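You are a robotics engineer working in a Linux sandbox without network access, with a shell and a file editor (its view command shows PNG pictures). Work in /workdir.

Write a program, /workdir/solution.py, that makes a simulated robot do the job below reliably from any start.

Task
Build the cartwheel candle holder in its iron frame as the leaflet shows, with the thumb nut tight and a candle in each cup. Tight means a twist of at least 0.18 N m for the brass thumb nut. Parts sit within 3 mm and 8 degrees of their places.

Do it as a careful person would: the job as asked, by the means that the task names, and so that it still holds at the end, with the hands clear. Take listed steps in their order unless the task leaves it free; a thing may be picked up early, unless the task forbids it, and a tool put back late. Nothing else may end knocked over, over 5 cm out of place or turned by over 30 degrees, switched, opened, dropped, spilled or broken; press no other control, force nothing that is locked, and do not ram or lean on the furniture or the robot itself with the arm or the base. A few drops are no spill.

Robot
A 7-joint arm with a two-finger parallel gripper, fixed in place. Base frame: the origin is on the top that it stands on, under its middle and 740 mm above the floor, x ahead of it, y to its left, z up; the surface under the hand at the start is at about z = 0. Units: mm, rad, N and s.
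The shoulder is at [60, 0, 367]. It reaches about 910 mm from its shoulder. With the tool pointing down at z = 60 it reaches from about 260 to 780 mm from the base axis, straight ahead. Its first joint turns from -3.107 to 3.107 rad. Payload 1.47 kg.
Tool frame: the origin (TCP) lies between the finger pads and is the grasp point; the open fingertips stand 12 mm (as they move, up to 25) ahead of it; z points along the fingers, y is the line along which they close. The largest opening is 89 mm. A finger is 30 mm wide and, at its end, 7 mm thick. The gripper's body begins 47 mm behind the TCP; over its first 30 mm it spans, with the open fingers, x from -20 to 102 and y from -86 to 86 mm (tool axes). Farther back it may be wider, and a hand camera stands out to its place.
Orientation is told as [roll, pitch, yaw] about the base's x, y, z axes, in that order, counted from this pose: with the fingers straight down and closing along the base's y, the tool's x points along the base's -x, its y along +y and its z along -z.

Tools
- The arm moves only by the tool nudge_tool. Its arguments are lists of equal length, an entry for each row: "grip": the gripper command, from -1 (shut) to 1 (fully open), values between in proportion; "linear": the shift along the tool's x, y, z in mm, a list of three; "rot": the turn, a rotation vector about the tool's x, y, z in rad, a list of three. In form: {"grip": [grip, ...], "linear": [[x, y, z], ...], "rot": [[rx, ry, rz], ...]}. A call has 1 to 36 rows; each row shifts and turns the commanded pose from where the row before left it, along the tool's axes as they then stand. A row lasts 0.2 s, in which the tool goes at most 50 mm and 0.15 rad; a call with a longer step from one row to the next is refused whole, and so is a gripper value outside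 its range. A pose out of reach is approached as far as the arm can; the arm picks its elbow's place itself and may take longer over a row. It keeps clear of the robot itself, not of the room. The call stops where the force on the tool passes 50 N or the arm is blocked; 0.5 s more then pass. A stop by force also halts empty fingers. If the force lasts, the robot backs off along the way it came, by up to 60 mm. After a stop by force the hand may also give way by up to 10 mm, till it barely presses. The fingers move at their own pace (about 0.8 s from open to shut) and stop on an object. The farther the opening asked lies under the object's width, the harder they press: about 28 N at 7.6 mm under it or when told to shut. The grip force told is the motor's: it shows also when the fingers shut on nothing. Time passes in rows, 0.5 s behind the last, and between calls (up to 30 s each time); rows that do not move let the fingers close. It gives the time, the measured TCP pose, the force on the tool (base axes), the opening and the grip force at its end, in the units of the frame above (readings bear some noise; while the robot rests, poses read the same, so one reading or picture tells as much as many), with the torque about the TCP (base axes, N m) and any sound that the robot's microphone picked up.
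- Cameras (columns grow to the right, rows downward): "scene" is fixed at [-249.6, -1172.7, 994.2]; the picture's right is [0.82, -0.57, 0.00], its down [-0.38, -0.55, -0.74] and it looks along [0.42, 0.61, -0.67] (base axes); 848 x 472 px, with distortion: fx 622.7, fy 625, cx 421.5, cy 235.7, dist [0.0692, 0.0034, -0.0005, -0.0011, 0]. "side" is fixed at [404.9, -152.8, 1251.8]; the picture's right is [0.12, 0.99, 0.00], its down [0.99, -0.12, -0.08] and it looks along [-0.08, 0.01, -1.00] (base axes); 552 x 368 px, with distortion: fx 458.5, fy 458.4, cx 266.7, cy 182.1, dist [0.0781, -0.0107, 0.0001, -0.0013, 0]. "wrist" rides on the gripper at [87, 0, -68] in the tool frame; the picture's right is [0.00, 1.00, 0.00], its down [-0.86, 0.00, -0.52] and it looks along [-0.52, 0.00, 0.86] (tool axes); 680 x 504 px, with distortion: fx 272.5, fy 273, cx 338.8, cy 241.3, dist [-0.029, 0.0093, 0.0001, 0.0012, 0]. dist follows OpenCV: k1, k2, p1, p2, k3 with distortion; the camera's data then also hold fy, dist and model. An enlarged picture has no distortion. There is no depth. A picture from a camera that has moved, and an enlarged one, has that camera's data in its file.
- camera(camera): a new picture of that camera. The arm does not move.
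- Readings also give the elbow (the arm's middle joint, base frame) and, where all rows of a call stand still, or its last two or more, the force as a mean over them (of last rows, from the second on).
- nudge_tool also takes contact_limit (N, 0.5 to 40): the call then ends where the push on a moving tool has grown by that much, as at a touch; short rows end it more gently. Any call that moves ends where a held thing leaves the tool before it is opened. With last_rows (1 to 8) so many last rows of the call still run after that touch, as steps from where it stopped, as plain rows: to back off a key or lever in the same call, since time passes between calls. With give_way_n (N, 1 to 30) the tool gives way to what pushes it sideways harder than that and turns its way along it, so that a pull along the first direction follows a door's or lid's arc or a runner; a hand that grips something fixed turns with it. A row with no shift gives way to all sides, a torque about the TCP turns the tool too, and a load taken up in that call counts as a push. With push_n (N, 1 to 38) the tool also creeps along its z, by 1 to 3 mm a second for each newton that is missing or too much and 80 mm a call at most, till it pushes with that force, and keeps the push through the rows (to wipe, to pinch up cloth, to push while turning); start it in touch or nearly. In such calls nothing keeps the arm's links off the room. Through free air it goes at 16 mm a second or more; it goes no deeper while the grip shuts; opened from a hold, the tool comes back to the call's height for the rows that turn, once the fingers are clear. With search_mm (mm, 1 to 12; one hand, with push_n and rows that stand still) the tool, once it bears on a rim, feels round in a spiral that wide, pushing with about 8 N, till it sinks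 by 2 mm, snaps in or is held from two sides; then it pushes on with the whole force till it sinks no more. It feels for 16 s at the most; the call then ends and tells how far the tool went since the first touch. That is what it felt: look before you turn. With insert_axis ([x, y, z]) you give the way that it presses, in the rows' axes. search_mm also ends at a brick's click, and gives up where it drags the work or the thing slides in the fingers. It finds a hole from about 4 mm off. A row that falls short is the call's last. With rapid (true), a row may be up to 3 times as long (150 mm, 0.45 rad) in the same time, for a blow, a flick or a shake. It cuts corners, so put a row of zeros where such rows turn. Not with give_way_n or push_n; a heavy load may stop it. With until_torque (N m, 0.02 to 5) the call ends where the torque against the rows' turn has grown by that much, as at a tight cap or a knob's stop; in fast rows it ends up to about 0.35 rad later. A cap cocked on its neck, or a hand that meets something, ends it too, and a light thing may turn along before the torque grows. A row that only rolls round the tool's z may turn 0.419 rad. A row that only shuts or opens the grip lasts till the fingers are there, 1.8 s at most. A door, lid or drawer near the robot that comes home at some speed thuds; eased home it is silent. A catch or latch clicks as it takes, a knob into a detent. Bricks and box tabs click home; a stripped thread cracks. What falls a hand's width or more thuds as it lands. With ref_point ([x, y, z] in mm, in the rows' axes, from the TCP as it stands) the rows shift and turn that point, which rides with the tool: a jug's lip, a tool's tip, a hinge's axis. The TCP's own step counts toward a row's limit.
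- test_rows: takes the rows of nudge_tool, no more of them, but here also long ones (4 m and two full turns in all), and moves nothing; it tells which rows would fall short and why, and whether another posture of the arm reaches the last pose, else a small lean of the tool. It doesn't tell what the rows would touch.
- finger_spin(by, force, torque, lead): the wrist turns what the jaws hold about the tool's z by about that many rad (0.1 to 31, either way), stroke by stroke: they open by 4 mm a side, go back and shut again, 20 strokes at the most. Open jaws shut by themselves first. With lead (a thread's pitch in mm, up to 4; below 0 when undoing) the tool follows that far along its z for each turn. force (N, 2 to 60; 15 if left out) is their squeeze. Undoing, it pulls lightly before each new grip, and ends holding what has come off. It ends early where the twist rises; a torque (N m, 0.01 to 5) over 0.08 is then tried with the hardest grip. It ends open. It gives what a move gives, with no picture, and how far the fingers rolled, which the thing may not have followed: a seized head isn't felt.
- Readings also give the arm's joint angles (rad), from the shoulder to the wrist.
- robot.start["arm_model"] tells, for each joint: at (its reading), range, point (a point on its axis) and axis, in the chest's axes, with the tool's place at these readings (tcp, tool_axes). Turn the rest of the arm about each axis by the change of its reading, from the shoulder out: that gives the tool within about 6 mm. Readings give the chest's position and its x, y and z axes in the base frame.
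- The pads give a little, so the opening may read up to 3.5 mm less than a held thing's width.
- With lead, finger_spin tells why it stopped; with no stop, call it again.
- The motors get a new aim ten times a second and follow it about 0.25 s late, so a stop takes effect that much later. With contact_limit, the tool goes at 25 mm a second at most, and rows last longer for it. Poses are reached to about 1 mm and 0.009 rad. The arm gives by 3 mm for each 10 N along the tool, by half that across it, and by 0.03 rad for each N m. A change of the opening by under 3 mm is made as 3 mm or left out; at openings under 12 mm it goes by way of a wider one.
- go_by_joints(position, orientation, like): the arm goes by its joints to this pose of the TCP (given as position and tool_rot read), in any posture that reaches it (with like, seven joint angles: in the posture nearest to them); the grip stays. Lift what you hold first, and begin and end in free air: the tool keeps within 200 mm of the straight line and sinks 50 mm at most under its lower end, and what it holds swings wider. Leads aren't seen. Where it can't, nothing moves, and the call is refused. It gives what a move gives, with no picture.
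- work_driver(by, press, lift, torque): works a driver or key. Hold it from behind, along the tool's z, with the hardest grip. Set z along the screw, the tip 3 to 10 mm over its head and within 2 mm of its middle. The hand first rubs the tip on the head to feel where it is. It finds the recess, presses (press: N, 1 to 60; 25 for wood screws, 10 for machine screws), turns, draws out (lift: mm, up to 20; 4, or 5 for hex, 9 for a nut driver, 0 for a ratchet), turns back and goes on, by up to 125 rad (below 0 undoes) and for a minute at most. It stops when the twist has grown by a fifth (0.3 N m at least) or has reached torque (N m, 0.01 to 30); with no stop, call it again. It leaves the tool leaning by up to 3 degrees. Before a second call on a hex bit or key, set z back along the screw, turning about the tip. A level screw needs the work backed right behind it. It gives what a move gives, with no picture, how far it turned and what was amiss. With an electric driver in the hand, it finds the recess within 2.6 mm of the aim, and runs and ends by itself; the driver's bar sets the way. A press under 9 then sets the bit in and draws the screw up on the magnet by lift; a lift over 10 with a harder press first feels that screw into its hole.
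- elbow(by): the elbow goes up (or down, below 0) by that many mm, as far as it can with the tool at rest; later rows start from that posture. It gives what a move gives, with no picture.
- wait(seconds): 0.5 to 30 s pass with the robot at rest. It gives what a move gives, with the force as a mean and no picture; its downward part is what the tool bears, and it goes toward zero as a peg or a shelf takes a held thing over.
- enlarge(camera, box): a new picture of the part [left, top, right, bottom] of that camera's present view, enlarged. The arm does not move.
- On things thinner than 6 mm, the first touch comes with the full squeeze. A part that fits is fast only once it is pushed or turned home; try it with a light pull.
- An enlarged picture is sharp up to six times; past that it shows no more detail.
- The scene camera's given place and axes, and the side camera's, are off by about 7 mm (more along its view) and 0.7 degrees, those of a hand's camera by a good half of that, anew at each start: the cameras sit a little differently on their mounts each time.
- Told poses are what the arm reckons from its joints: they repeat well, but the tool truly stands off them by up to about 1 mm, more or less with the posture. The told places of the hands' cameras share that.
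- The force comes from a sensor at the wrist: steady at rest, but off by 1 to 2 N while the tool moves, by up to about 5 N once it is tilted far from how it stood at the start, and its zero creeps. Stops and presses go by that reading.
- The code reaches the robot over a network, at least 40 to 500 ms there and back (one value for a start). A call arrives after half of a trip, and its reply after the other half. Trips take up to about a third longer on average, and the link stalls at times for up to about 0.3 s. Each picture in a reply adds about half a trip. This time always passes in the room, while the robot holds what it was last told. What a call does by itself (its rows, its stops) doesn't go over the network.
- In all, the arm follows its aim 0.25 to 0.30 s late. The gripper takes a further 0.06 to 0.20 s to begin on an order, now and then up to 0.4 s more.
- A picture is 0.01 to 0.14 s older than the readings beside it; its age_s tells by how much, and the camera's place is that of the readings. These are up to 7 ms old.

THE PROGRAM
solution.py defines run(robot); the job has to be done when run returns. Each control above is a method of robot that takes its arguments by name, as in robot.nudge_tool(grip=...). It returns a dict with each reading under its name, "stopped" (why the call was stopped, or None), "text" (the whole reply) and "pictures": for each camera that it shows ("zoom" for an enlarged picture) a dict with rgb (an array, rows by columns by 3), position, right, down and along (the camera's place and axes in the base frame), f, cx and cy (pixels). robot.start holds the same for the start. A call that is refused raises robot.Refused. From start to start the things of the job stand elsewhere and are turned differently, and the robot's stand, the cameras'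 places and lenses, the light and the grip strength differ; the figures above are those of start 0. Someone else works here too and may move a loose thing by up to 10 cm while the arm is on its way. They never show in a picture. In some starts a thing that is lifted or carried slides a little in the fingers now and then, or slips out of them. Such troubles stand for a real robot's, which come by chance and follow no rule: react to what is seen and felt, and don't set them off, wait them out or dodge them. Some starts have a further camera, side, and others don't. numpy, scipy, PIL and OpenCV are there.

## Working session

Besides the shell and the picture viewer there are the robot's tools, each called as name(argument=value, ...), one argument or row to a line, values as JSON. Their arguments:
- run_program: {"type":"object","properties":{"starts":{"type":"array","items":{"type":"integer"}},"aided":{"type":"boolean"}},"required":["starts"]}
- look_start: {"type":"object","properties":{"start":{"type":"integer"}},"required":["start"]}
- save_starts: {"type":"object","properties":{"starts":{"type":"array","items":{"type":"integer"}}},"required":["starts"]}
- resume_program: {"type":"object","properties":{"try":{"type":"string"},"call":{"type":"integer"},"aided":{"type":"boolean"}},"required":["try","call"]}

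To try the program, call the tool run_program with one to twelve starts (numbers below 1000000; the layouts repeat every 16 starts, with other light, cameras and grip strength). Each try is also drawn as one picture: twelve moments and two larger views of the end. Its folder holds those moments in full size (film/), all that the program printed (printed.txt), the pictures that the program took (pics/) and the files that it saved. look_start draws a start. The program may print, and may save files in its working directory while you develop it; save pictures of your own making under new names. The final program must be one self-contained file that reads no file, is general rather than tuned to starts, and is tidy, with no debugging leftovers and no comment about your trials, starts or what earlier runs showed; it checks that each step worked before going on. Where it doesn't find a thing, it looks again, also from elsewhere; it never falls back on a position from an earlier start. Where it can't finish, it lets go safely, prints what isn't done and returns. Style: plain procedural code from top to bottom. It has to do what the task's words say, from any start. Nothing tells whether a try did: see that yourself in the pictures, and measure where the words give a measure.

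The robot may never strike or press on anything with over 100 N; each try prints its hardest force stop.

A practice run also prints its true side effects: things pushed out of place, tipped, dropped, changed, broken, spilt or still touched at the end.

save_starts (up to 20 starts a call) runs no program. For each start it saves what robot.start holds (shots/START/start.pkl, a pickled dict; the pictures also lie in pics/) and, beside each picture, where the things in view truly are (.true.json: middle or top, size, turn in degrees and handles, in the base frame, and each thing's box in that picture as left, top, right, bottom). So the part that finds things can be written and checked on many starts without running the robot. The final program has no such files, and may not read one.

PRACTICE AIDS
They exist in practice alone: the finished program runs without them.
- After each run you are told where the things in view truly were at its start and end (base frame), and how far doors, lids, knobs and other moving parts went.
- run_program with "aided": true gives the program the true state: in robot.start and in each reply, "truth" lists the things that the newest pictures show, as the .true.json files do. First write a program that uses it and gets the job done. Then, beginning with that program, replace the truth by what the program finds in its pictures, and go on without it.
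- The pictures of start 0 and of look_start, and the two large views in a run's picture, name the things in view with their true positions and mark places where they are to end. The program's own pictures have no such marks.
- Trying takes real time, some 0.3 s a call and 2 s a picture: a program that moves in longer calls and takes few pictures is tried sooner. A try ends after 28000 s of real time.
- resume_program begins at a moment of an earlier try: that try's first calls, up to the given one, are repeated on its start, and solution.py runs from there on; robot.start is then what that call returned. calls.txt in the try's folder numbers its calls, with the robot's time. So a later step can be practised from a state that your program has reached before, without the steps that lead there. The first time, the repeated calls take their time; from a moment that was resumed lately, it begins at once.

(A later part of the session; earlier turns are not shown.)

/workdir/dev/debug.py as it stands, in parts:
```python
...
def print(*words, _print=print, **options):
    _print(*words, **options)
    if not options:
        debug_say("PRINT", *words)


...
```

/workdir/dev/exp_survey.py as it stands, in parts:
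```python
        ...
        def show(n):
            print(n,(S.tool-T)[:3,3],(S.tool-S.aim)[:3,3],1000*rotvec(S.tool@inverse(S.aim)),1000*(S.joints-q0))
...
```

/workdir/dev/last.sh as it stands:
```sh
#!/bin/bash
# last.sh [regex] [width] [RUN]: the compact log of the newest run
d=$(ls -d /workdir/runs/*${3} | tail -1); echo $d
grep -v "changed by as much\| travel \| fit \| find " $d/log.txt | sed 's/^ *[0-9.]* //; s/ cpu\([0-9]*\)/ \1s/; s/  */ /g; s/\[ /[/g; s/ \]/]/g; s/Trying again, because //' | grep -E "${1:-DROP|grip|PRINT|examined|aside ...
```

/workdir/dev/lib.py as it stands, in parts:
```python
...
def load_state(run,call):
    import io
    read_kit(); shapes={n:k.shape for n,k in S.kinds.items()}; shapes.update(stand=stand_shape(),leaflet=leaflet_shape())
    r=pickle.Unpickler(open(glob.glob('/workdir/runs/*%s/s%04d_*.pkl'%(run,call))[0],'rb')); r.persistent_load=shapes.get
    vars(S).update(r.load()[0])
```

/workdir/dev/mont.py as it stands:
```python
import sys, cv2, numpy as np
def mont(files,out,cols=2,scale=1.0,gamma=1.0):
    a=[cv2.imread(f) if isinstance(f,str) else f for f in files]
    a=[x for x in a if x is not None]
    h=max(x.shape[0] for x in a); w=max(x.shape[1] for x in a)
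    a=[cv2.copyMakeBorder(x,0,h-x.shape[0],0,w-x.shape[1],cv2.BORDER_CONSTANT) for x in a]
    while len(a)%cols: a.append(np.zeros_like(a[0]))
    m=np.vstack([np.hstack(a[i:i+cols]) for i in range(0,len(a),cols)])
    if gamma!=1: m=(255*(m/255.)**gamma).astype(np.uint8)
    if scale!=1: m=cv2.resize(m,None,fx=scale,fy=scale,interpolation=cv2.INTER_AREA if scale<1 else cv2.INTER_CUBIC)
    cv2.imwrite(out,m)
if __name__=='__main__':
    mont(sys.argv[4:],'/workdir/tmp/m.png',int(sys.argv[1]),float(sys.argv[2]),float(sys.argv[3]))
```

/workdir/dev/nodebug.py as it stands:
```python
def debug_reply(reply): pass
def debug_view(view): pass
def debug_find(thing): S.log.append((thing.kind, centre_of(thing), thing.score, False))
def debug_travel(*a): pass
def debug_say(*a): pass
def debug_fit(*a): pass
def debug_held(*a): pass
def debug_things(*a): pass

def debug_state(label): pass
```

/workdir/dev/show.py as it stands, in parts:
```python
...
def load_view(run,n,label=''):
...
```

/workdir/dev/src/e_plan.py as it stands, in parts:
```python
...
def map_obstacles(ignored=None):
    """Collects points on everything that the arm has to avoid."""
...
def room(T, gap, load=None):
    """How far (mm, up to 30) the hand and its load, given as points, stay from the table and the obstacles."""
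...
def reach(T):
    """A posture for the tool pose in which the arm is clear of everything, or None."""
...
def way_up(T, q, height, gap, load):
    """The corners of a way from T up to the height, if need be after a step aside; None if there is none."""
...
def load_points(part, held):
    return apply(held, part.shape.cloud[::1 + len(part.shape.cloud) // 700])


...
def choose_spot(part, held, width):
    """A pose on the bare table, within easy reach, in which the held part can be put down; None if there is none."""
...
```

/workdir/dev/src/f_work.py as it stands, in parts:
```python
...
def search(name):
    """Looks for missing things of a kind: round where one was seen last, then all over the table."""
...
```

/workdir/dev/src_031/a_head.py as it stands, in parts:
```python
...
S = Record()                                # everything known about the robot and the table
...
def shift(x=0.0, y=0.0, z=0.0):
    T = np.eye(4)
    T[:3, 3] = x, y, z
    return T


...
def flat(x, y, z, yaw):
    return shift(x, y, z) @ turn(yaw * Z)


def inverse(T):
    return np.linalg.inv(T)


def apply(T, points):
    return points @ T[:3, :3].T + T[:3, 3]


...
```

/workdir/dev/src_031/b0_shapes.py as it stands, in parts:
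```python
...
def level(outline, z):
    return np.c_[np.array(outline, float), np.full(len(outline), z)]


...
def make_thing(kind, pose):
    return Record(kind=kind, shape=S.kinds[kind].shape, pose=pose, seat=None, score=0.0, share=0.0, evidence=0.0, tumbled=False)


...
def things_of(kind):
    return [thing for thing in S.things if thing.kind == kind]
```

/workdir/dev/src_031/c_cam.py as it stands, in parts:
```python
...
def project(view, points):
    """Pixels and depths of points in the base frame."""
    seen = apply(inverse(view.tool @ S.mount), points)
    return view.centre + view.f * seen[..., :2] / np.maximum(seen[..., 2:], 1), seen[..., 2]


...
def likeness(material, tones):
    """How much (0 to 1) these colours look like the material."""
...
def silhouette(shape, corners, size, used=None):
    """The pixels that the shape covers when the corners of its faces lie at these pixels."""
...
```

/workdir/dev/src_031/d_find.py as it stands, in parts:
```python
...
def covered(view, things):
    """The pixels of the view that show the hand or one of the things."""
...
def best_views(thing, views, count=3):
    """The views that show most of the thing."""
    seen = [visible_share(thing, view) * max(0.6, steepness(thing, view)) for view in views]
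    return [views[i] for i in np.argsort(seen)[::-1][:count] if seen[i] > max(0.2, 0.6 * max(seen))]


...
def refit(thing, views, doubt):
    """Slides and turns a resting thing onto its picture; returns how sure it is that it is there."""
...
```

```bash
cd /workdir; dev/last.sh "grip|PRINT|examined|aside|gone|near|slid|stopped|frame 0\.[0-5]|frame [0-9.]* \[-?[0-9][0-9]|things" 150 038_start40 | grep -v " try " | head -70; echo; dev/last.sh "grip|PRINT|examined|aside|gone|near|slid|stopped|gap .* off" 150 038_start42 | head -24
```

```text
/workdir/runs/038_start40
c28 p12 35s things {'frame': 1, 'block': 0, 'rim': 3, 'hub': 1, 'spoke': 6, 'candle': 0, 'nut': 1, 'cup': 2, 'washer': 1}
c28 p12 35s slide [20. 0.] 0.07
c32 p12 35s slid [19.5 0. -2.1] 7.3 [-0.1 0.2 -6.4]
c39 p14 38s frame 0.65 [32.55 -0.77 -0.78] [0.38 -0.61 -1.52]
c39 p14 38s frame 0.65 [-37.45 -0.77 -0.79] [0.37 -0.54 -1.6]
c39 p14 40s frame 0.15 [17.94 17.22 -0.12] [0.15 -0.05 -31.62]
c39 p14 40s frame 0.19 [8.58 8.76 0.11] [0.36 0.15 1.14]
c39 p14 40s frame 0.22 [3.82 2.95 0.09] [-0.09 -0.09 -0.9]
c39 p14 41s frame 0.17 [-11.42 27.39 0.26] [0.04 -0.25 -4.36]
c39 p14 41s frame 0.16 [0.55 -0.22 0.19] [-0.12 -0.27 -0.3]
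c39 p14 41s frame 0.17 [-0.29 0.13 0.22] [0. -0.2 0.19]
c39 p14 41s frame 0.17 [29.82 -30.86 0.28] [0.12 -0.08 -48.52]
c39 p14 42s frame 0.13 [-14.64 -23.2 0.25] [-0.11 -0.14 -72.13]
c39 p14 42s frame 0.15 [-9.42 -3.2 0.07] [-0.1 0.11 37.43]
c39 p14 43s frame 0.17 [-2.8 -2.45 -0.04] [-0.14 0.29 0.61]
c39 p14 43s frame 0.11 [4.21 27.62 0.08] [0.04 -0.03 -45.18]
c39 p14 43s frame 0.12 [-1.01 7.4 -0.02] [0.2 0.08 8.97]
c39 p14 43s frame 0.13 [-0.15 0.25 -0.03] [0.11 0.06 -0.75]
c39 p14 43s frame 0.1 [-13.2 17.08 0.02] [0.11 0.13 31.9]
c39 p14 44s frame 0.06 [-2.92 4.27 0.13] [0.07 0.11 10.97]
c39 p14 44s frame 0.08 [0.17 -2.39 -0.1] [-0.27 0.02 0.95]
c39 p14 44s frame 0.1 [-24.37 -8.07 0.09] [-0.04 -0.05 -131.06]
c39 p14 44s frame 0.11 [-2.61 -1.84 -0.04] [-0.09 0.04 25.14]
c39 p14 45s frame 0.11 [-0.08 0.14 0.03] [-0.06 0.08 1.6]
c39 p14 45s frame 0.11 [-5.27 -29.49 0.01] [0.06 -0. 127.04]
c39 p14 45s frame 0.13 [1.14 -9.85 0.] [-0.11 0.01 9.4]
c39 p14 45s frame 0.12 [1.1 -0.5 0.01] [-0.1 -0.13 1.2]
c39 p14 45s frame 0.09 [19.14 26.58 -0.04] [-0.05 -0. -80.02]
c39 p14 46s frame 0.12 [0.23 6.38 -0.13] [-0. 0.15 -27.59]
c39 p14 46s frame 0.11 [-0.04 0.23 -0.23] [-0.05 0.17 -2.31]
c39 p14 46s frame 0.09 [-19.5 13.32 0.2] [-0.07 -0. -74.92]
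c39 p14 46s frame 0.1 [-8.46 2.07 0.27] [-0.04 0.09 22.64]
c39 p14 47s frame 0.1 [-0.18 1.37 0.18] [0. 0.01 3.71]
c39 p14 47s frame 0.08 [-9.54 12.53 -0.03] [0.09 0.07 135.32]
c39 p14 47s frame 0.08 [-4.85 1.91 -0.04] [0.07 0.15 17.91]
c39 p14 47s frame 0.07 [-0.7 1.06 -0.05] [0.01 0.14 -0.22]
c39 p14 47s frame 0.11 [-13.41 23.97 0.26] [0.05 0.04 -11.52]
c39 p14 48s frame 0.1 [4.7 -3.48 0.15] [0.1 0.04 -22.43]
c39 p14 48s frame 0.11 [-1.56 1.84 0.14] [0.09 0.21 1.3]
c39 p14 48s frame 0.09 [-23.16 14.37 0.28] [0.2 0.12 -35.86]
c39 p14 48s frame 0.1 [-10.12 -1.06 0.03] [0.01 0.03 -11.03]
c39 p14 49s frame 0.12 [0.1 0.15 0.02] [0.07 0.05 2.2]
c39 p14 49s frame 0.11 [-28.08 -15.48 -0.05] [-0.06 -0.04 -10.11]
c39 p14 49s frame 0.12 [-5.59 -7.3 0.01] [-0.05 -0.06 -5.08]
c39 p14 49s frame 0.12 [0.15 0.23 -0.08] [0.08 0.01 -0.88]
c39 p14 49s frame 0.1 [-10.14 14.13 -0.08] [-0.07 0.12 33.37]
c39 p14 50s frame 0.1 [2.09 9.6 0.04] [0.02 0.13 -11.28]
c39 p14 50s frame 0.1 [-0.63 0.83 0.12] [0.01 0.01 0.05]
c39 p14 50s frame 0.1 [-21.34 -14.6 0.17] [0.07 0.08 112.62]
c39 p14 50s frame 0.12 [3.44 -4.94 0.13] [-0.11 -0.15 -17.84]
c39 p14 51s frame 0.09 [-1.67 -1. -0.09] [-0.04 0.05 1.6]
c39 p14 51s frame 0.09 [-11.63 -18.44 0.] [-0.01 0.17 44.19]
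c39 p14 51s frame 0.1 [-2.54 2.23 0.] [-0.15 0.08 -4.61]
c39 p14 51s frame 0.1 [0.44 -0.23 0.12] [-0.07 0.06 -0.38]
c39 p14 51s frame 0.07 [20.76 -6.41 -0.01] [-0.03 -0.03 77.13]
c39 p14 52s frame 0.1 [1.58 8.4 0.04] [-0.08 0.11 -14.4]
c39 p14 52s frame 0.09 [0.6 -0.18 -0.02] [-0.06 -0.14 0.09]
c39 p14 52s frame 0.11 [0.39 28.2 0.3] [0.08 0.01 -105.33]
c39 p14 52s frame 0.12 [-5. -3.69 0.11] [-0.14 0.06 29.23]
c39 p14 53s frame 0.11 [2.25 0.19 -0.09] [0.06 -0.23 1.34]
c39 p14 53s frame 0.11 [33.94 14.18 0.17] [-0.01 -0.09 30.79]
c39 p14 53s frame 0.11 [5.16 8.23 0.07] [0.07 -0.03 -0.41]
c39 p14 53s frame 0.1 [-1.13 0.23 0.03] [-0.01 -0.04 0.79]
c39 p14 53s frame 0.09 [-8.85 -27.01 -0.1] [0.04 -0.09 -6.26]
c39 p14 54s frame 0.08 [7.1 -0.18 -0.03] [0.13 0.02 -16.32]
c39 p14 54s frame 0.07 [-0.14 -0.9 -0.09] [-0.03 0.05 -0.52]
c39 p14 54s frame 0.11 [-17.92 22.47 -0.05] [0.07 0. -35.67]
c39 p14 54s frame 0.1 [3.87 8.38 0.03] [-0.01 -0.04 -2.98]
c39 p14 54s frame 0.11 [-1.06 -0.02 0.09] [-0.02 0.02 3.]

/workdir/runs/038_start42
c28 p12 33s grip rim [35.42 388.57 13.] cost 0.7 play 18 [0. -0. 2.25]
c31 p13 34s grip rim [34.88 388.49 13.] cost 0.7 play 18 [0. -0. 2.25]
c36 p14 34s gap 27.9 off [0.07 -0.12 0.15] share 0.9
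c50 p17 54s grip rim [82.86 340.47 13.] cost 6.95 play 18 [-0.38 -0.14 -1.22]
c53 p18 62s grip rim [82.86 340.47 13.] cost 6.95 play 18 [-0.38 -0.14 -1.22]
c58 p19 62s gap 27.9 off [0.12 -0. -0.71] share 0.96
c72 p23 74s grip rim [131.03 293.2 13.] cost 7.06 play 18 [0. -0. -0.62]
c74 p24 77s grip rim [131.45 293.07 13.] cost 7.06 play 18 [0. -0. -0.62]
c79 p25 77s gap 27.9 off [-0.29 -0.19 -0.05] share 0.83
c80 p25 78s aside rim [-257.5 318.06 0.] axis [0. 0. 1.] slant 0.01
c80 p25 79s PRINT there is no free way.
c81 p25 79s aside rim [-257.5 318.06 0.] axis [0. 0. 1.] slant 0.01
c81 p25 81s PRINT there is no free way.
c82 p25 81s aside rim [-221.18 225.04 0.] axis [0. 0. 1.] slant 0.01
c82 p25 82s PRINT there is no free way.
c83 p25 89s aside rim [-221.18 225.04 0.] axis [0. 0. 1.] slant 0.01
c83 p25 90s PRINT there is no free way.
c84 p25 91s aside rim [-257.5 318.06 0.] axis [0. 0. 1.] slant 0.01
c84 p25 92s PRINT there is no free way.
c85 p25 92s aside rim [-221.18 225.04 0.] axis [0. 0. 1.] slant 0.01
c85 p25 94s PRINT there is no free way.
c86 p25 94s aside rim [-257.5 318.06 0.] axis [0. 0. 1.] slant 0.01
c86 p25 95s PRINT there is no free way.
```

View /workdir/runs/038_start40/film.png

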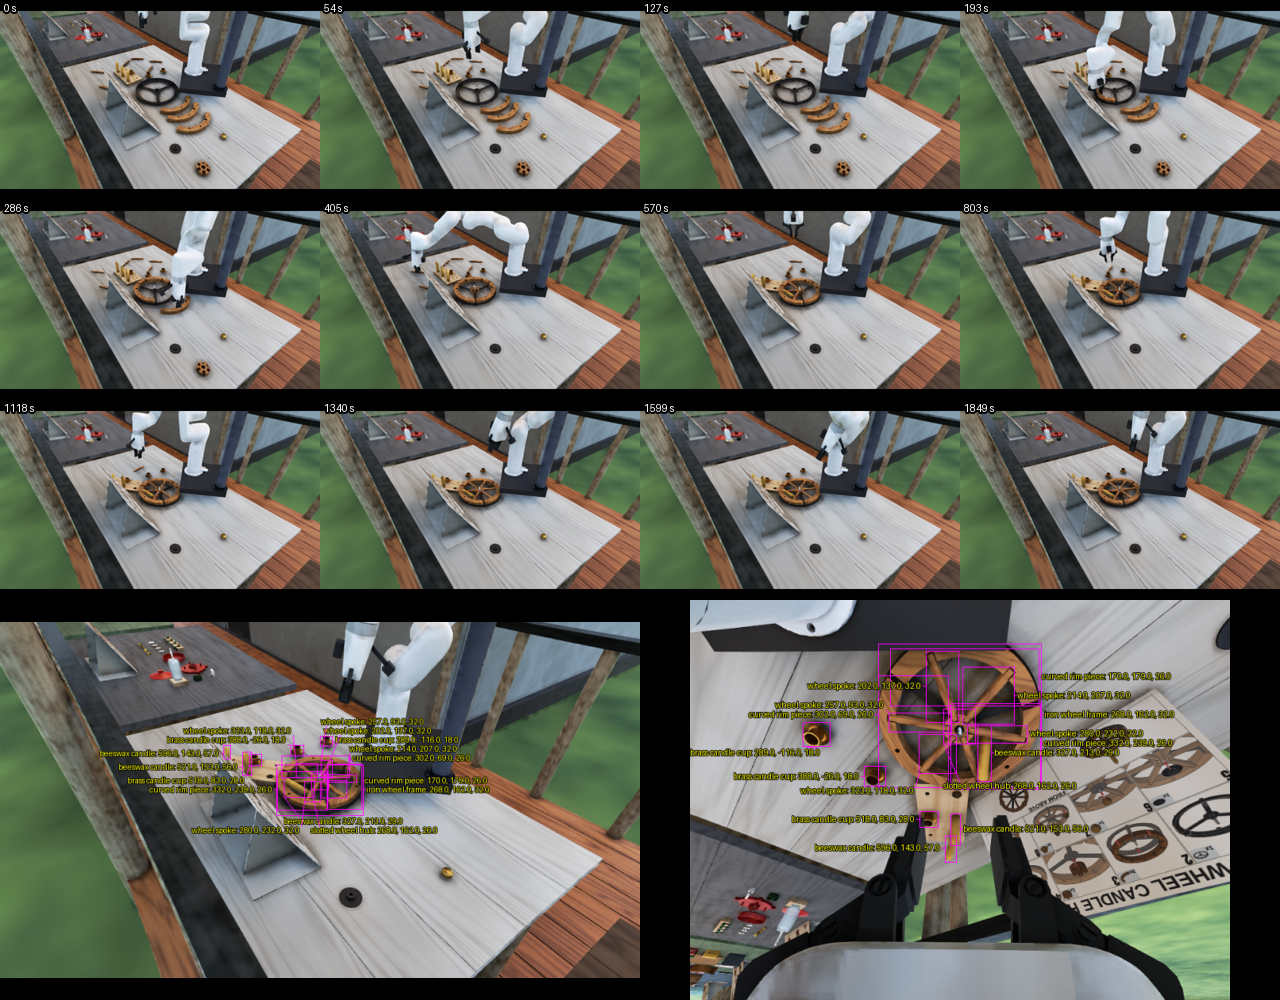

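```bash
cd /workdir; export OMP_NUM_THREADS=1 OPENBLAS_NUM_THREADS=1; grep " find \| mount" runs/038_start40/log.txt | sed 's/^ *[0-9.]* //; s/  */ /g' | cut -c1-130 | grep -v "spoke\|rim\|hub" | head -30; python3 dev/show.py 038_start40 2 1 3r 4r 5r 11r
```

```text
c20 p8 cpu4 find frame [297.39 153.03 36.75] 0.36 tilt 0.0
c28 p12 cpu12 find block [545.35 -0.16 10. ] 0.48 tilt 0.0
c28 p12 cpu25 find candle [-113.24 470.44 53.3 ] 0.39 tilt 0.0
c28 p12 cpu26 find nut [-113.11 469.15 11. ] 0.64 tilt 0.0
c28 p12 cpu33 find cup [387.16 -26.08 18.22] 0.72 tilt 0.0
c28 p12 cpu33 find cup [ 288.32 -116.09 18.25] 0.69 tilt 0.0
c28 p12 cpu35 find washer [120.52 579.99 6.5 ] 0.87 tilt 0.0
c28 p12 cpu35 mount [ 1.77 0.3 -10.33] [-8.11 -5.56 -2.51] white [0.59 0.59 0.6 ]
```

View /workdir/tmp/m.png

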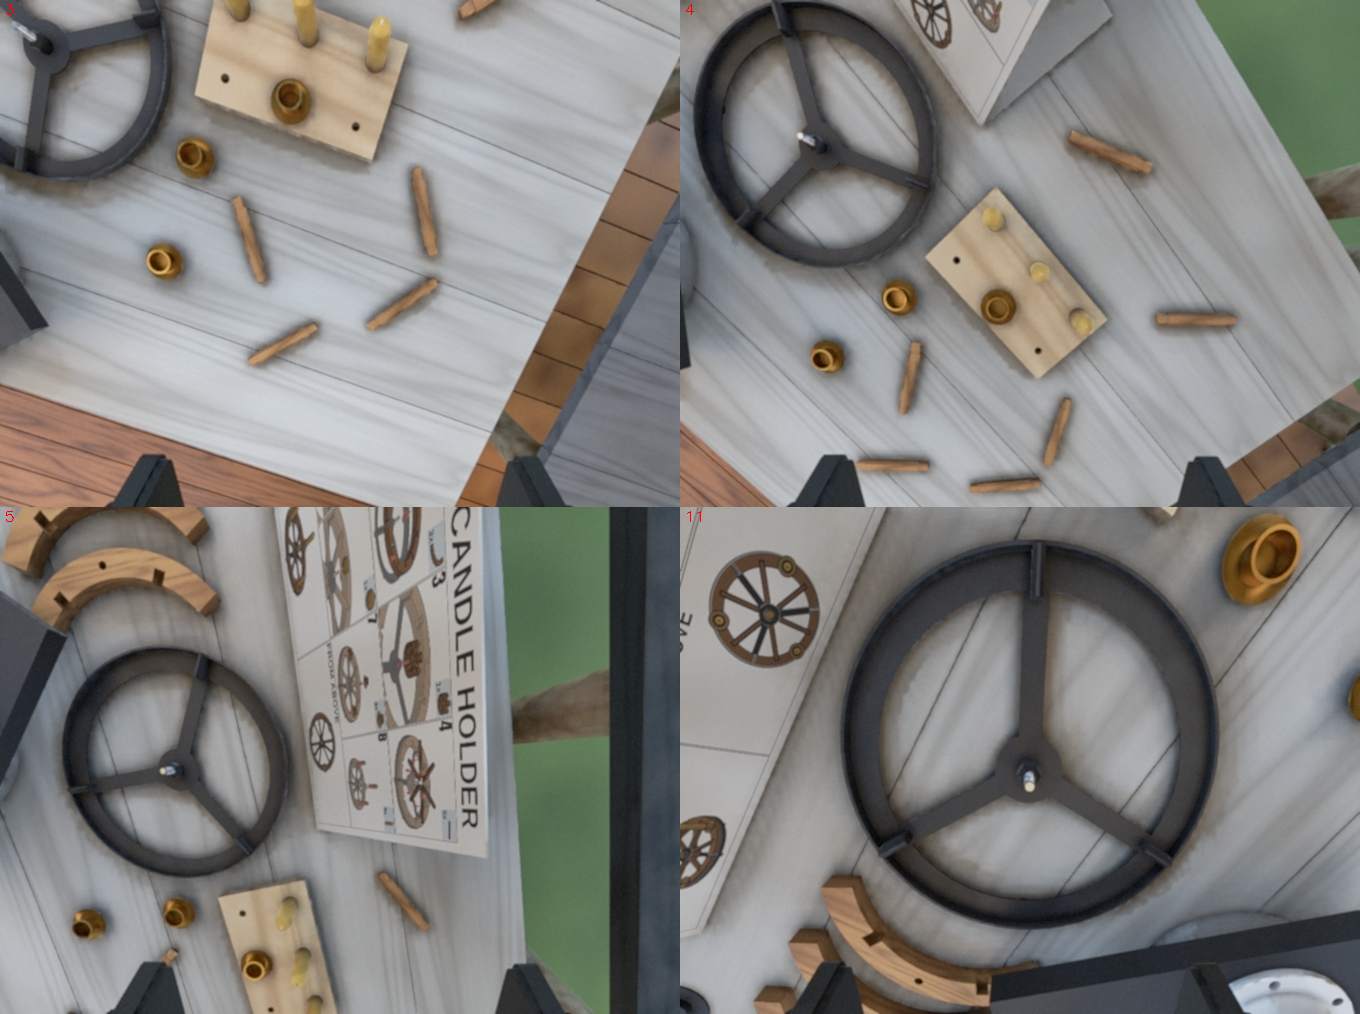

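```bash
cd /workdir; cat > tmp/mine2.py <<'E'
import re,glob,numpy as np
N=dict(frame=1,block=1,rim=3,hub=1,spoke=6,candle=3,nut=1,cup=3,washer=1)
for f in sorted(glob.glob('runs/0[123]*/log.txt')):
    R={k:[] for k in N}; mount=''
    for l in open(f):
        m=re.search(r' find (\w+) \[([^\]]*)\] (\S+)',l)
        if m: R[m.group(1)].append(float(m.group(3)))
        if ' mount ' in l: mount=re.sub(r'\s+',' ',l.split(' mount ')[1]); break
    if mount and int(f[5:8])>=18:
        print(f.split('/')[1], ' '.join('%s %.2f/%.2f'%(k[:3],*(sorted(v)[::-1]+[0]*7)[N[k]-1:N[k]+1]) for k,v in R.items()), mount.split(']')[0], mount.split('white')[1])
E
python3 tmp/mine2.py
```

```text
018_start0 fra 0.50/0.00 blo 0.58/0.00 rim 0.74/0.38 hub 0.77/0.00 spo 0.66/0.00 can 0.64/0.00 nut 0.70/0.00 cup 0.68/0.00 was 0.87/0.00 [ 1.87 4.33 -0.04  [0.55 0.54 0.57] 
018_start1 fra 0.54/0.00 blo 0.75/0.39 rim 0.71/0.45 hub 0.77/0.00 spo 0.71/0.00 can 0.60/0.00 nut 0.74/0.00 cup 0.69/0.00 was 0.88/0.00 [ 2.26 -2.88 -4.07  [0.62 0.62 0.63] 
018_start2 fra 0.49/0.00 blo 0.78/0.00 rim 0.75/0.00 hub 0.79/0.00 spo 0.70/0.00 can 0.68/0.00 nut 0.72/0.00 cup 0.75/0.00 was 0.79/0.00 [-0.45 0.88 -3.5   [0.65 0.65 0.67] 
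018_start3 fra 0.43/0.00 blo 0.74/0.00 rim 0.74/0.43 hub 0.74/0.00 spo 0.69/0.00 can 0.63/0.00 nut 0.74/0.00 cup 0.73/0.00 was 0.76/0.00 [-0.76 -4.21 11.73  [0.59 0.6 0.63] 
024_start1 fra 0.56/0.00 blo 0.77/0.44 rim 0.72/0.45 hub 0.78/0.00 spo 0.72/0.00 can 0.65/0.00 nut 0.70/0.00 cup 0.71/0.00 was 0.88/0.00 [ 2.93 -1.64 -3.78  [0.62 0.62 0.63] 
024_start4 fra 0.57/0.00 blo 0.63/0.00 rim 0.74/0.00 hub 0.75/0.00 spo 0.58/0.00 can 0.65/0.00 nut 0.71/0.00 cup 0.69/0.00 was 0.80/0.00 [-0.64 2.32 -0.79  [0.64 0.63 0.64] 
024_start5 fra 0.51/0.00 blo 0.61/0.00 rim 0.82/0.00 hub 0.76/0.00 spo 0.68/0.00 can 0.62/0.00 nut 0.77/0.00 cup 0.65/0.00 was 0.85/0.00 [ 2.76 0.42 -8.19  [0.54 0.55 0.57] 
024_start6 fra 0.49/0.00 blo 0.67/0.00 rim 0.75/0.00 hub 0.78/0.00 spo 0.73/0.00 can 0.67/0.00 nut 0.74/0.00 cup 0.76/0.00 was 0.86/0.00 [ 4.47 3.18 -1.97  [0.67 0.66 0.67] 
029_start7 fra 0.54/0.00 blo 0.74/0.00 rim 0.82/0.45 hub 0.77/0.00 spo 0.73/0.00 can 0.68/0.00 nut 0.77/0.00 cup 0.67/0.00 was 0.85/0.00 [-1.01 -2.39 -4.01  [0.63 0.63 0.63] 
030_start10 fra 0.51/0.00 blo 0.59/0.00 rim 0.73/0.00 hub 0.77/0.00 spo 0.65/0.00 can 0.63/0.00 nut 0.74/0.00 cup 0.73/0.00 was 0.89/0.00 [-0.19 0.58 1.11  [0.62 0.6 0.61] 
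030_start11 fra 0.57/0.00 blo 0.59/0.00 rim 0.73/0.41 hub 0.72/0.00 spo 0.67/0.00 can 0.60/0.00 nut 0.71/0.00 cup 0.64/0.00 was 0.79/0.00 [2.42 1.87 0.03  [0.59 0.56 0.55] 
030_start8 fra 0.57/0.00 blo 0.59/0.00 rim 0.79/0.00 hub 0.79/0.00 spo 0.70/0.00 can 0.59/0.00 nut 0.69/0.00 cup 0.68/0.00 was 0.89/0.00 [ 0.17 -2.85 -0.26  [0.63 0.59 0.62] 
030_start9 fra 0.63/0.00 blo 0.70/0.00 rim 0.79/0.44 hub 0.76/0.00 spo 0.75/0.00 can 0.64/0.00 nut 0.76/0.00 cup 0.68/0.00 was 0.85/0.00 [-1.11 1.68 -0.91  [0.65 0.64 0.64] 
031_start12 fra 0.57/0.00 blo 0.62/0.49 rim 0.83/0.39 hub 0.76/0.00 spo 0.71/0.00 can 0.65/0.00 nut 0.74/0.00 cup 0.67/0.00 was 0.88/0.00 [ 2.04 -1.66 0.16  [0.55 0.59 0.63] 
031_start13 fra 0.48/0.00 blo 0.55/0.00 rim 0.75/0.00 hub 0.79/0.00 spo 0.67/0.00 can 0.63/0.00 nut 0.65/0.00 cup 0.70/0.00 was 0.79/0.00 [ 0.32 3.28 -2.76  [0.6 0.59 0.6 ] 
031_start14 fra 0.48/0.00 blo 0.75/0.00 rim 0.74/0.38 hub 0.78/0.00 spo 0.68/0.37 can 0.62/0.00 nut 0.72/0.00 cup 0.72/0.00 was 0.79/0.00 [ 1.02 -0.51 -5.38  [0.63 0.64 0.66] 
031_start15 fra 0.55/0.00 blo 0.73/0.00 rim 0.72/0.40 hub 0.80/0.00 spo 0.76/0.00 can 0.64/0.00 nut 0.75/0.00 cup 0.71/0.00 was 0.83/0.00 [ 1.64 -1.06 1.14  [0.72 0.72 0.73] 
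037_start29 fra 0.54/0.00 blo 0.69/0.00 rim 0.75/0.00 hub 0.81/0.00 spo 0.71/0.00 can 0.64/0.00 nut 0.73/0.00 cup 0.75/0.00 was 0.87/0.00 [ 1.4 3.29 -4.21  [0.65 0.66 0.69] 
038_start38 fra 0.52/0.00 blo 0.70/0.00 rim 0.73/0.00 hub 0.77/0.00 spo 0.69/0.00 can 0.65/0.00 nut 0.72/0.00 cup 0.78/0.00 was 0.77/0.00 [0.51 1.67 4.4   [0.69 0.71 0.73] 
038_start39 fra 0.55/0.00 blo 0.60/0.00 rim 0.74/0.44 hub 0.77/0.00 spo 0.69/0.00 can 0.60/0.00 nut 0.71/0.00 cup 0.61/0.00 was 0.80/0.00 [-0.67 2.69 1.38  [0.62 0.63 0.64] 
038_start40 fra 0.36/0.00 blo 0.48/0.00 rim 0.76/0.00 hub 0.76/0.00 spo 0.56/0.00 can 0.00/0.00 nut 0.64/0.00 cup 0.00/0.00 was 0.87/0.00 [ 1.77 0.3 -10.33  [0.59 0.59 0.6 ] 
038_start42 fra 0.36/0.00 blo 0.73/0.00 rim 0.79/0.00 hub 0.78/0.00 spo 0.66/0.00 can 0.65/0.00 nut 0.72/0.00 cup 0.76/0.00 was 0.91/0.00 [-7.88 -3.44 -7.66  [0.6 0.6 0.64] 
```

```bash
cd /workdir; export OMP_NUM_THREADS=1 OPENBLAS_NUM_THREADS=1; cat > tmp/mine3.py <<'E'
import re,glob,numpy as np
from collections import defaultdict
R=defaultdict(list)
for f in sorted(glob.glob('runs/0[123]*/log.txt')):
    if int(f[5:8])<24: continue
    for l in open(f):
        m=re.search(r' fit (far|near) (\w+) \[([^\]]*)\] yaw \S+ score (\S+)',l)
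        if m: R[m.group(1),m.group(2)].append((float(m.group(4)),f.split('/')[1][4:]))
for k,v in sorted(R.items()):
    v.sort(); print(k,len(v),'median',v[len(v)//2][0],[f'{a} {b}' for a,b in v[:5]])
E
python3 tmp/mine3.py; cat > tmp/t20.py <<'E'
__name__='x'
exec(open('/workdir/dev/show.py').read())
def chroma(t):
    red, green, blue = np.moveaxis(np.log((t ** 2 + 0.012) / S.white), -1, 0)
    return np.c_[red,red-blue,2*green-red-blue]
for run in sorted(glob.glob('/workdir/runs/0[23]*')):
    if not glob.glob(run+'/v008.pkl') or not glob.glob(run+'/v015.pkl') or int(run.split('/')[-1][:3])<24: continue
    load_view(run,15); things=S.things; mount=S.mount; white=S.white
    V=[load_view(run,n) for n in range(1,9)]; S.things=things; S.mount=mount; S.white=white
    if not things_of('block'): b=make_thing('block',flat(545.35,-0.16,0,np.radians(47))); S.things.append(b); refit(b,V[2:5],4)
    out=run.split('/')[-1]
    for kind in ('block','candle','cup','spoke'):
        I,O=[],[]
        for t in things_of(kind):
          for v in best_views(t,V):
            px,d=project(v,apply(t.pose,t.shape.tails)); ins=silhouette(t.shape,px,v.rgb.shape[:2]); w=2*int(6*v.f/d.mean())+1
            ar=cv2.dilate(ins,np.ones((w,w)))>ins; ins=cv2.erode(ins,np.ones((5,5)))
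            cl=covered(v,[o for o in S.things if o is not t and o.kind!='block'])==0
            I.append(v.tones[cl&(ins>0)]); O.append(v.tones[cl&ar])
        if not I: continue
        I,O=np.vstack(I),np.vstack(O); c=chroma(I); m=t.shape.material
        out+=' | %s in %.2f out %.2f warm %.2f %.2f %.2f'%(kind[:3],likeness(m,I).mean(),likeness(m,O).mean(),*np.percentile(c[:,1],[10,50,90]))
        if kind=='block': out+=' red %.2f around %.2f %.2f'%(np.median(c[:,0]),*np.percentile(chroma(O)[:,1],[50,90]))
    print(out)
E
python3 tmp/t20.py
```

```text
('far', 'candle') 21 median 0.77 ['0.72 start39', '0.72 start39', '0.73 start29', '0.73 start38', '0.74 start15']
('far', 'cup') 46 median 0.83 ['0.64 start13', '0.72 start7', '0.73 start1', '0.73 start13', '0.74 start13']
('far', 'hub') 23 median 0.77 ['0.55 start14', '0.68 start9', '0.73 start12', '0.74 start14', '0.74 start9']
('far', 'nut') 41 median 0.77 ['0.51 start4', '0.52 start4', '0.53 start4', '0.53 start4', '0.53 start4']
('far', 'rim') 65 median 0.84 ['0.6 start7', '0.61 start7', '0.66 start1', '0.67 start11', '0.72 start38']
('far', 'spoke') 122 median 0.84 ['0.65 start13', '0.72 start14', '0.73 start12', '0.75 start12', '0.76 start40']
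('far', 'washer') 25 median 0.89 ['0.48 start12', '0.56 start12', '0.65 start13', '0.7 start12', '0.85 start39']
('near', 'candle') 21 median 0.86 ['0.82 start15', '0.83 start39', '0.83 start39', '0.83 start39', '0.84 start1']
('near', 'cup') 45 median 0.84 ['0.58 start13', '0.7 start1', '0.75 start1', '0.75 start13', '0.79 start14']
('near', 'hub') 23 median 0.78 ['0.67 start9', '0.7 start12', '0.71 start13', '0.72 start14', '0.72 start9']
('near', 'nut') 30 median 0.89 ['0.5 start5', '0.52 start5', '0.58 start5', '0.59 start5', '0.7 start5']
('near', 'rim') 63 median 0.86 ['0.57 start7', '0.67 start11', '0.71 start1', '0.77 start14', '0.77 start42']
('near', 'spoke') 122 median 0.88 ['0.63 start13', '0.69 start13', '0.71 start12', '0.72 start12', '0.76 start12']
('near', 'washer') 24 median 0.9 ['0.46 start13', '0.47 start12', '0.48 start13', '0.53 start12', '0.71 start12']
024_start1 | blo in 0.98 out 0.06 warm 0.35 0.42 0.49 red 0.08 around 0.17 0.34 | can in 0.97 out 0.05 warm 0.70 0.94 1.02 | cup in 0.88 out 0.00 warm 1.19 1.78 2.36 | spo in 1.00 out 0.03 warm 0.74 0.83 0.91
024_start4 | blo in 0.99 out 0.11 warm 0.36 0.44 0.51 red 0.13 around 0.12 0.29 | can in 0.95 out 0.05 warm 0.67 0.93 1.03 | cup in 0.93 out 0.00 warm 1.06 1.66 2.39 | spo in 0.99 out 0.02 warm 0.74 0.82 0.88
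024_start5 | blo in 0.98 out 0.10 warm 0.36 0.43 0.51 red 0.08 around 0.08 0.30 | can in 0.95 out 0.06 warm 0.71 0.96 1.05 | cup in 0.84 out 0.01 warm 1.02 1.73 2.30 | spo in 1.00 out 0.01 warm 0.74 0.83 0.89
024_start6 | blo in 0.98 out 0.09 warm 0.33 0.40 0.49 red 0.15 around 0.12 0.31 | can in 0.96 out 0.05 warm 0.76 0.96 1.10 | cup in 0.90 out 0.00 warm 1.24 1.81 2.27 | spo in 0.99 out 0.01 warm 0.72 0.80 0.87
029_start7 | blo in 0.98 out 0.08 warm 0.36 0.44 0.53 red 0.13 around 0.11 0.33 | can in 0.95 out 0.06 warm 0.69 0.94 1.05 | cup in 0.91 out 0.02 warm 0.99 1.72 2.26 | spo in 1.00 out 0.01 warm 0.74 0.83 0.92
030_start10 | blo in 0.98 out 0.13 warm 0.36 0.42 0.50 red 0.13 around 0.13 0.30 | can in 0.94 out 0.04 warm 0.75 0.97 1.11 | cup in 0.96 out 0.00 warm 1.14 1.74 2.29 | spo in 1.00 out 0.01 warm 0.73 0.81 0.88
030_start11 | blo in 0.98 out 0.19 warm 0.36 0.44 0.53 red 0.13 around 0.14 0.34 | can in 0.95 out 0.05 warm 0.70 0.95 1.05 | cup in 0.86 out 0.00 warm 0.92 1.72 2.38 | spo in 1.00 out 0.02 warm 0.73 0.83 0.89
030_start8 | blo in 0.98 out 0.10 warm 0.36 0.43 0.50 red 0.11 around 0.14 0.30 | can in 0.93 out 0.06 warm 0.70 0.96 1.11 | cup in 0.88 out 0.00 warm 1.18 1.73 2.38 | spo in 1.00 out 0.01 warm 0.74 0.81 0.89
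030_start9 | blo in 0.98 out 0.13 warm 0.35 0.44 0.52 red 0.10 around 0.15 0.34 | can in 0.95 out 0.06 warm 0.72 0.95 1.06 | cup in 0.86 out 0.00 warm 1.28 1.85 2.38 | spo in 1.00 out 0.01 warm 0.74 0.82 0.91
031_start12 | blo in 0.98 out 0.10 warm 0.40 0.46 0.53 red 0.09 around 0.13 0.29 | can in 0.95 out 0.04 warm 0.69 0.96 1.05 | cup in 0.96 out 0.01 warm 1.06 1.59 2.19 | spo in 1.00 out 0.01 warm 0.71 0.81 0.88
031_start13 | blo in 0.99 out 0.15 warm 0.37 0.43 0.51 red 0.13 around 0.17 0.31 | can in 0.94 out 0.05 warm 0.75 0.97 1.11 | cup in 0.96 out 0.00 warm 0.88 1.52 2.15 | spo in 1.00 out 0.01 warm 0.71 0.80 0.91
031_start14 | blo in 0.98 out 0.06 warm 0.36 0.44 0.53 red 0.03 around 0.10 0.31 | can in 0.95 out 0.06 warm 0.71 0.95 1.03 | cup in 0.91 out 0.01 warm 1.01 1.69 2.31 | spo in 0.99 out 0.01 warm 0.71 0.83 0.90
031_start15 | blo in 0.98 out 0.09 warm 0.35 0.42 0.50 red 0.10 around 0.15 0.32 | can in 0.97 out 0.06 warm 0.69 0.93 1.01 | cup in 0.87 out 0.00 warm 1.17 1.78 2.29 | spo in 1.00 out 0.01 warm 0.72 0.80 0.88
037_start29 | blo in 0.98 out 0.09 warm 0.36 0.43 0.51 red 0.14 around 0.16 0.30 | can in 0.94 out 0.05 warm 0.74 0.96 1.10 | cup in 0.92 out 0.00 warm 0.97 1.61 2.25 | spo in 0.99 out 0.02 warm 0.71 0.80 0.93
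038_start38 | blo in 0.98 out 0.08 warm 0.33 0.40 0.49 red 0.12 around 0.11 0.28 | can in 0.94 out 0.04 warm 0.73 0.96 1.09 | cup in 0.98 out 0.00 warm 1.17 1.75 2.31 | spo in 0.99 out 0.01 warm 0.71 0.78 0.85
038_start39 | blo in 0.99 out 0.14 warm 0.37 0.44 0.52 red 0.12 around 0.13 0.33 | can in 0.96 out 0.06 warm 0.69 0.94 1.02 | cup in 0.94 out 0.01 warm 0.92 1.55 2.22 | spo in 1.00 out 0.01 warm 0.72 0.83 0.90
038_start40 | blo in 0.83 out 0.16 warm 0.36 0.44 0.93 red 0.06 around 0.18 0.33 | cup in 0.95 out 0.00 warm 1.11 1.63 2.33 | spo in 0.99 out 0.01 warm 0.71 0.79 0.87
038_start42 | blo in 0.98 out 0.06 warm 0.35 0.42 0.51 red 0.08 around 0.12 0.29 | can in 0.96 out 0.05 warm 0.77 0.99 1.09 | cup in 0.90 out 0.00 warm 1.17 1.82 2.31 | spo in 1.00 out 0.01 warm 0.72 0.82 0.90
```

```bash
cd /workdir; export OMP_NUM_THREADS=1 OPENBLAS_NUM_THREADS=1; sed 's/^ *[0-9.]* //; s/  */ /g' runs/038_start40/log.txt | grep -v " try \|changed by" | grep -B14 -A8 "did not get where" | cut -c1-230; ls runs/038_start40/s0*.pkl | tail -18 | xargs -n1 basename | tr '\n' ' '; sed -n '/def debug_travel/,/^def debug_[a-s]/p' dev/debug.py
```

```text
c368 p93 cpu194 fit seated spoke [214.81 206.44 33.26] yaw 2.45 score 0.87 p 93
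c368 p93 cpu195 seated? 0.68 0.7 [0.42 0.56 1.34] 0.03
c368 p93 cpu195 fit seated spoke [280.15 232.77 33.34] yaw -1.75 score 0.86 p 93
c368 p93 cpu195 seated? 0.68 0.7 [-0.53 -1.18 1.01] 0.01
c368 p93 cpu195 fit seated spoke [332.97 186.21 33.01] yaw 0.35 score 0.88 p 93
c372 p93 cpu201 grip spoke [ 479.8 -160. 7.5] cost 2.08 play 18 [ 0.02 0.1 -0.2 ]
c373 p93 cpu201 travel 24 to [ 481.08 -160.8 133.54] off [ 0.22 -0.4 0.96] 0.0 q [-0.37 0.33 0. 2.22 0.03 0.69 0.17] is [ 0.33 0.43 -0.7 2.2 0.43 0.75 -0.13]
c374 p94 cpu201 fit far0 spoke [ 479.8 -160. 7.5] yaw 2.58 score 0.88 p 94
c374 p94 cpu201 fit far spoke [ 481.67 -161.52 7.5 ] yaw 2.58 score 0.78 p 94
c374 p94 cpu202 grip spoke [ 481.67 -161.52 7.5 ] cost 2.18 play 18 [ 0.02 0.1 -0.2 ]
c375 p94 cpu203 travel 1 to [ 482.94 -162.33 73.54] off [ 0.16 -0.47 0.86] 0.01 q [-0.37 0.49 0. 2.21 0.04 0.55 0.16] is [ 0.22 0.58 -0.57 2.18 0.57 0.64 -0.22]
c376 p95 cpu203 fit near spoke [ 481.41 -161.53 7.5 ] yaw 2.58 score 0.88 p 95
c379 p95 cpu203 gap 14.9 off [ 0.01 -0.07 -0.34] share 0.83
c383 p95 cpu212 travel 33 to [200.77 137.43 75.19] off [-0.37 -0.43 70.71] 0.0 q [ 1.16 0.12 -0.7 2.91 -2.11 -0.07 -0.9 ] is [ 1.59 -1.57 -1.39 3.16 -1.48 1.54 -1.88]
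c384 p95 cpu212 PRINT Trying again, because the arm did not get where it should.
c385 p95 cpu212 aside spoke [ 489.8 -130. 7.55] axis [0. 0. 1.] slant 0.1
c388 p95 cpu213 travel 46 to [ 489.04 -131.33 53.05] off [-0.14 0.53 -0.95] 0.0 q [-0.32 0.5 0.02 2.31 0.29 0.32 1.53] is [ 1.45 -1.68 -1.73 2.2 -1.71 1.42 2.63]
c393 p95 cpu213 travel 24 to [ 490.29 -131.07 500. ] off [ 0.41 -1.13 -0.2 ] 0.0 q [-0.3 -0.07 -0. 1.62 -0. 1.59 -0. ] is [ 1.83 -1.15 -0.91 1.51 -1.09 2.19 0.8 ]
c405 p100 cpu219 examined spoke [ 489.36 -129.19 6.49] axis [0. 0. 1.] 0.85 0.73
c405 p100 cpu219 fit examined spoke [ 489.36 -129.19 6.49] yaw -2.12 score 0.85 p 100
c405 p100 cpu224 grip spoke [ 489.36 -129.19 6.49] cost 3.03 play 18 [ 0.1 -0.02 1.32]
c406 p100 cpu224 travel 1 to [ 488.64 -130.46 133.04] off [ 0.16 -0.44 -0.04] 0.0 q [-0.32 0.27 0. 2.34 0.19 0.52 -1.51] is [-1.05 0.36 0.7 2.34 -0.26 0.52 -1.19]
c407 p101 cpu224 fit far0 spoke [ 489.36 -129.19 6.49] yaw -2.12 score 0.85 p 101
s0367_spoke.pkl s0384_spoke.pkl s0391_spoke.pkl s0442_washer.pkl s0443_washer.pkl s0444_washer.pkl s0445_washer.pkl s0461_washer.pkl s0462_washer.pkl s0463_washer.pkl s0464_washer.pkl s0465_washer.pkl s0485_washer.pkl s0486_washer.pkl s0487_washer.pkl s0488_washer.pkl s0489_washer.pkl s0501_washer.pkl def debug_travel(goal, q, way, stopped):
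    if not arrived(goal, 3) or np.abs(q - S.joints).max() > 0.5:
        debug_say("   travel", len(way), "to", goal[:3, 3], "off", (S.tool - goal)[:3, 3], norm(rotvec(inverse(goal) @ S.tool)), "q", q, "is", S.joints)


def debug_overlay(view, things):
```

```bash
cd /workdir; export OMP_NUM_THREADS=1 OPENBLAS_NUM_THREADS=1; sed 's/^ *[0-9.]* //; s/  */ /g' runs/038_start40/log.txt | grep -v " try \|changed by" | awk '/^c43[0-9] /{p=1} p' | grep "travel\|PRINT\|grip\|stopped\|text" | cut -c1-200 | head -24; sed 's/^ *[0-9.]* //; s/  */ /g' runs/038_start40/log.txt | awk '/^c39[0-3] /' | cut -c1-250; grep -n "go_by" runs/038_start40/calls.txt | cut -c1-200 | head
```

```text
c432 p106 cpu231 travel 18 to [266.92 125.31 347.77] off [-0.52 0.19 0.23] 0.0 q [ 0.4 -0.94 -0. 2.72 0.16 1.29 -1.21] is [ 2.49 0.52 -2.45 2.37 -2.62 -1.23 1.36]
c434 p107 cpu231 travel 16 to [266.92 318.81 307.41] off [-0.62 0.09 -0.41] 0.0 q [ 1.13 0.07 -0. 2.01 -0.21 1.5 -0.39] is [ 1.81 0.98 -1.33 1.48 -2.62 -1.63 2.04]
c436 p108 cpu232 travel 22 to [111.16 161.29 307.41] off [67.74 59.71 12.69] 0.6 q [ 1.93 -1.2 0.01 2.94 -0.44 1.57 -1.17] is [ 3.06 0.53 -2. 2.28 -2.99 -1.09 1.53]
c438 p108 cpu232 travel 8 to [131.71 239.72 307.41] off [ 46.29 -18.02 12.39] 0.24 q [ 1.64 -0.57 0. 2.63 -0.4 1.38 -0.84] is [ 3.05 0.53 -1.98 2.27 -3. -1.1 1.67]
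c440 p108 cpu232 travel 1 to [197.05 161.29 341.78] off [-19.05 60.31 -21.98] 0.74 q [ 1.02 -1.12 0. 2.81 -0.15 1.35 -2.09] is [ 3.05 0.53 -1.98 2.27 -3. -1.1 1.67]
c442 p108 cpu248 travel 1 to [231.66 223. 341.78] off [-0.46 -0.4 0.42] 0.0 q [ 1.04 -0.61 0. 2.53 -0.16 1.3 -1. ] is [ 2.59 0.49 -1.9 2.12 -2.84 -1.22 1.58]
c443 p109 cpu287 grip washer [119.99 580.52 6.5 ] cost 0.39 play 18 [ 0. -0. 0.1]
c443 p109 cpu295 PRINT Trying again, because there is no free way.
c444 p109 cpu328 grip washer [119.99 580.52 6.5 ] cost 0.39 play 18 [ 0. -0. 0.1]
c444 p109 cpu336 PRINT Trying again, because there is no free way.
c445 p109 cpu370 grip washer [119.99 580.52 6.5 ] cost 0.49 play 18 [ 0. -0. 0.1]
c445 p109 cpu377 PRINT Trying again, because there is no free way.
c446 p109 cpu419 grip washer [119.99 580.52 6.5 ] cost 0.58 play 18 [ 0. -0. -0.68]
c446 p109 cpu431 PRINT Trying again, because there is no free way.
c448 p109 cpu431 travel 1 to [266.97 125.64 347.9 ] off [-0.67 0.46 -1.1 ] 0.01 q [ 0.4 -0.94 -0. 2.72 0.16 1.29 -1.21] is [ 2.49 0.51 -2.44 2.37 -2.62 -1.23 1.37]
c450 p110 cpu431 travel 16 to [111.22 161.62 307.55] off [82.08 -3.82 23.55] 0.66 q [ 1.93 -1.2 0.01 2.94 -0.44 1.57 -1.17] is [ 3.06 0.84 -2.48 2.53 -2.73 -1.1 0.93]
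c452 p110 cpu431 travel 12 to [188.77 297.71 307.55] off [ 4.63 -139.81 23.65] 0.55 q [ 1.38 -0.19 -0. 2.3 -0.31 1.41 -0.6 ] is [ 3.06 0.84 -2.48 2.53 -2.73 -1.1 0.93]
c454 p110 cpu431 travel 1 to [131.77 240.06 307.55] off [ 61.63 -82.16 23.65] 0.31 q [ 1.64 -0.57 0. 2.63 -0.4 1.38 -0.84] is [ 3.06 0.84 -2.48 2.53 -2.73 -1.1 0.93]
c456 p110 cpu431 travel 16 to [266.97 319.14 307.55] off [ -58.07 -135.04 19.15] 0.85 q [ 1.13 0.07 -0. 2. -0.21 1.5 -0.39] is [ 2.9 0.7 -2.26 2.39 -2.74 -1.11 1.17]
c458 p110 cpu445 travel 1 to [231.72 223.33 341.91] off [-0.32 0.27 -0.11] 0.0 q [ 1.04 -0.61 0. 2.53 -0.16 1.3 -1. ] is [ 2.57 0.5 -1.89 2.11 -2.83 -1.23 1.58]
c461 p111 cpu464 travel 36 to [346.94 27.3 307.55] off [-0.34 0. 0.65] 0.0 q [-0.19 -0.36 -0. 2.46 0.36 1.38 0.73] is [ 0.64 0.28 -0.99 2.08 -2.61 -1.36 -2.71]
c462 p112 cpu545 grip washer [119.99 580.52 6.5 ] cost 0.53 play 18 [ 0. -0. -0.16]
c462 p112 cpu557 PRINT Trying again, because there is no free way.
c463 p112 cpu629 grip washer [119.99 580.52 6.5 ] cost 0.56 play 18 [ 0. -0. -0.68]
c393 p95 cpu213 travel 24 to [ 490.29 -131.07 500. ] off [ 0.41 -1.13 -0.2 ] 0.0 q [-0.3 -0.07 -0. 1.62 -0. 1.59 -0. ] is [ 1.83 -1.15 -0.91 1.51 -1.09 2.19 0.8 ]
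2:2 6.0 s go_by_joints
109:109 326.9 s go_by_joints
228:228 618.5 s go_by_joints
330:330 864.2 s go_by_joints
346:346 904.5 s go_by_joints
370:370 987.7 s go_by_joints
393:393 1080.0 s go_by_joints
```

```bash
cd /workdir; export OMP_NUM_THREADS=1 OPENBLAS_NUM_THREADS=1; ls runs/038_start42/s0*.pkl | head -6 | xargs -n1 basename | tr '\n' ' '; cat > tmp/t21.py <<'E'
exec(open('/workdir/dev/lib.py').read())
load_state('038_start42',81)
p=S.load; map_obstacles(p); load=load_points(p,S.held); print(S.aim[:3,3],S.joints,'room',room(S.aim,S.gap,load),room(S.aim,S.gap))
for h in (0,85,100,120,145,190,250,320,400):
    w=way_up(S.aim,S.joints,h,S.gap,load); print(h,w and [x[:3,3] for x in w])
spot=choose_spot(p,S.held,S.width); G=shift(z=25)@spot.pose@inverse(S.held); print(G[:3,3],reach(G),room(G,S.gap,load))
for h in (0,85,100,120,145,190,250,320,400):
    w=way_up(G,reach(G),h,S.gap,load); print(h,w and [x[:3,3] for x in w])
spots=S.bare[S.tree.query(level(S.bare, 10))[0] > p.shape.radius + 50]; print(len(S.bare),len(spots))
im=np.zeros((640,640,3),np.uint8)
def dot(P,c):
    for x,y in P[:,:2]: cv2.circle(im,(int(320-y/2),int(400-x/2)),1,c,-1)
dot(S.bare,(90,90,90)); dot(spots,(0,255,0)); dot(S.cloud[::3],(0,0,255)); dot(apply(S.aim,load),(255,255,0)); dot(apply(G,load),(255,0,255))
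cv2.imwrite('tmp/m.png',im)
E
python3 tmp/t21.py
```

```text
s0027_rim.pkl s0049_rim.pkl s0071_rim.pkl s0080_rim.pkl s0081_rim.pkl s0082_rim.pkl [112.94 310.71 109.85] [ 2.05  0.03 -0.63  2.81  0.04  0.3   0.59] room -1.5779255190470116 8.488182067871094
0 [array([112.94, 310.71, 109.85])]
85 [array([112.94, 310.71, 109.85])]
100 [array([112.94, 310.71, 109.85])]
120 None
145 None
190 None
250 None
320 None
400 None
[-335.84  219.76   64.5 ] [ 2.95  0.5  -0.28  2.29  0.34  0.39 -0.08] 24.999999999999993
0 [array([-335.84,  219.76,   64.5 ])]
85 [array([-335.84,  219.76,   64.5 ]), array([-335.84,  219.76,   85.  ])]
100 [array([-335.84,  219.76,   64.5 ]), array([-335.84,  219.76,  100.  ])]
120 [array([-335.84,  219.76,   64.5 ]), array([-335.84,  219.76,  120.  ])]
145 [array([-335.84,  219.76,   64.5 ]), array([-335.84,  219.76,  145.  ])]
190 [array([-335.84,  219.76,   64.5 ]), array([-335.84,  219.76,  190.  ])]
250 [array([-335.84,  219.76,   64.5 ]), array([-335.84,  219.76,  250.  ])]
320 [array([-335.84,  219.76,   64.5 ]), array([-335.84,  219.76,  320.  ])]
400 [array([-335.84,  219.76,   64.5 ]), array([-335.84,  219.76,  400.  ])]
2946 47
```

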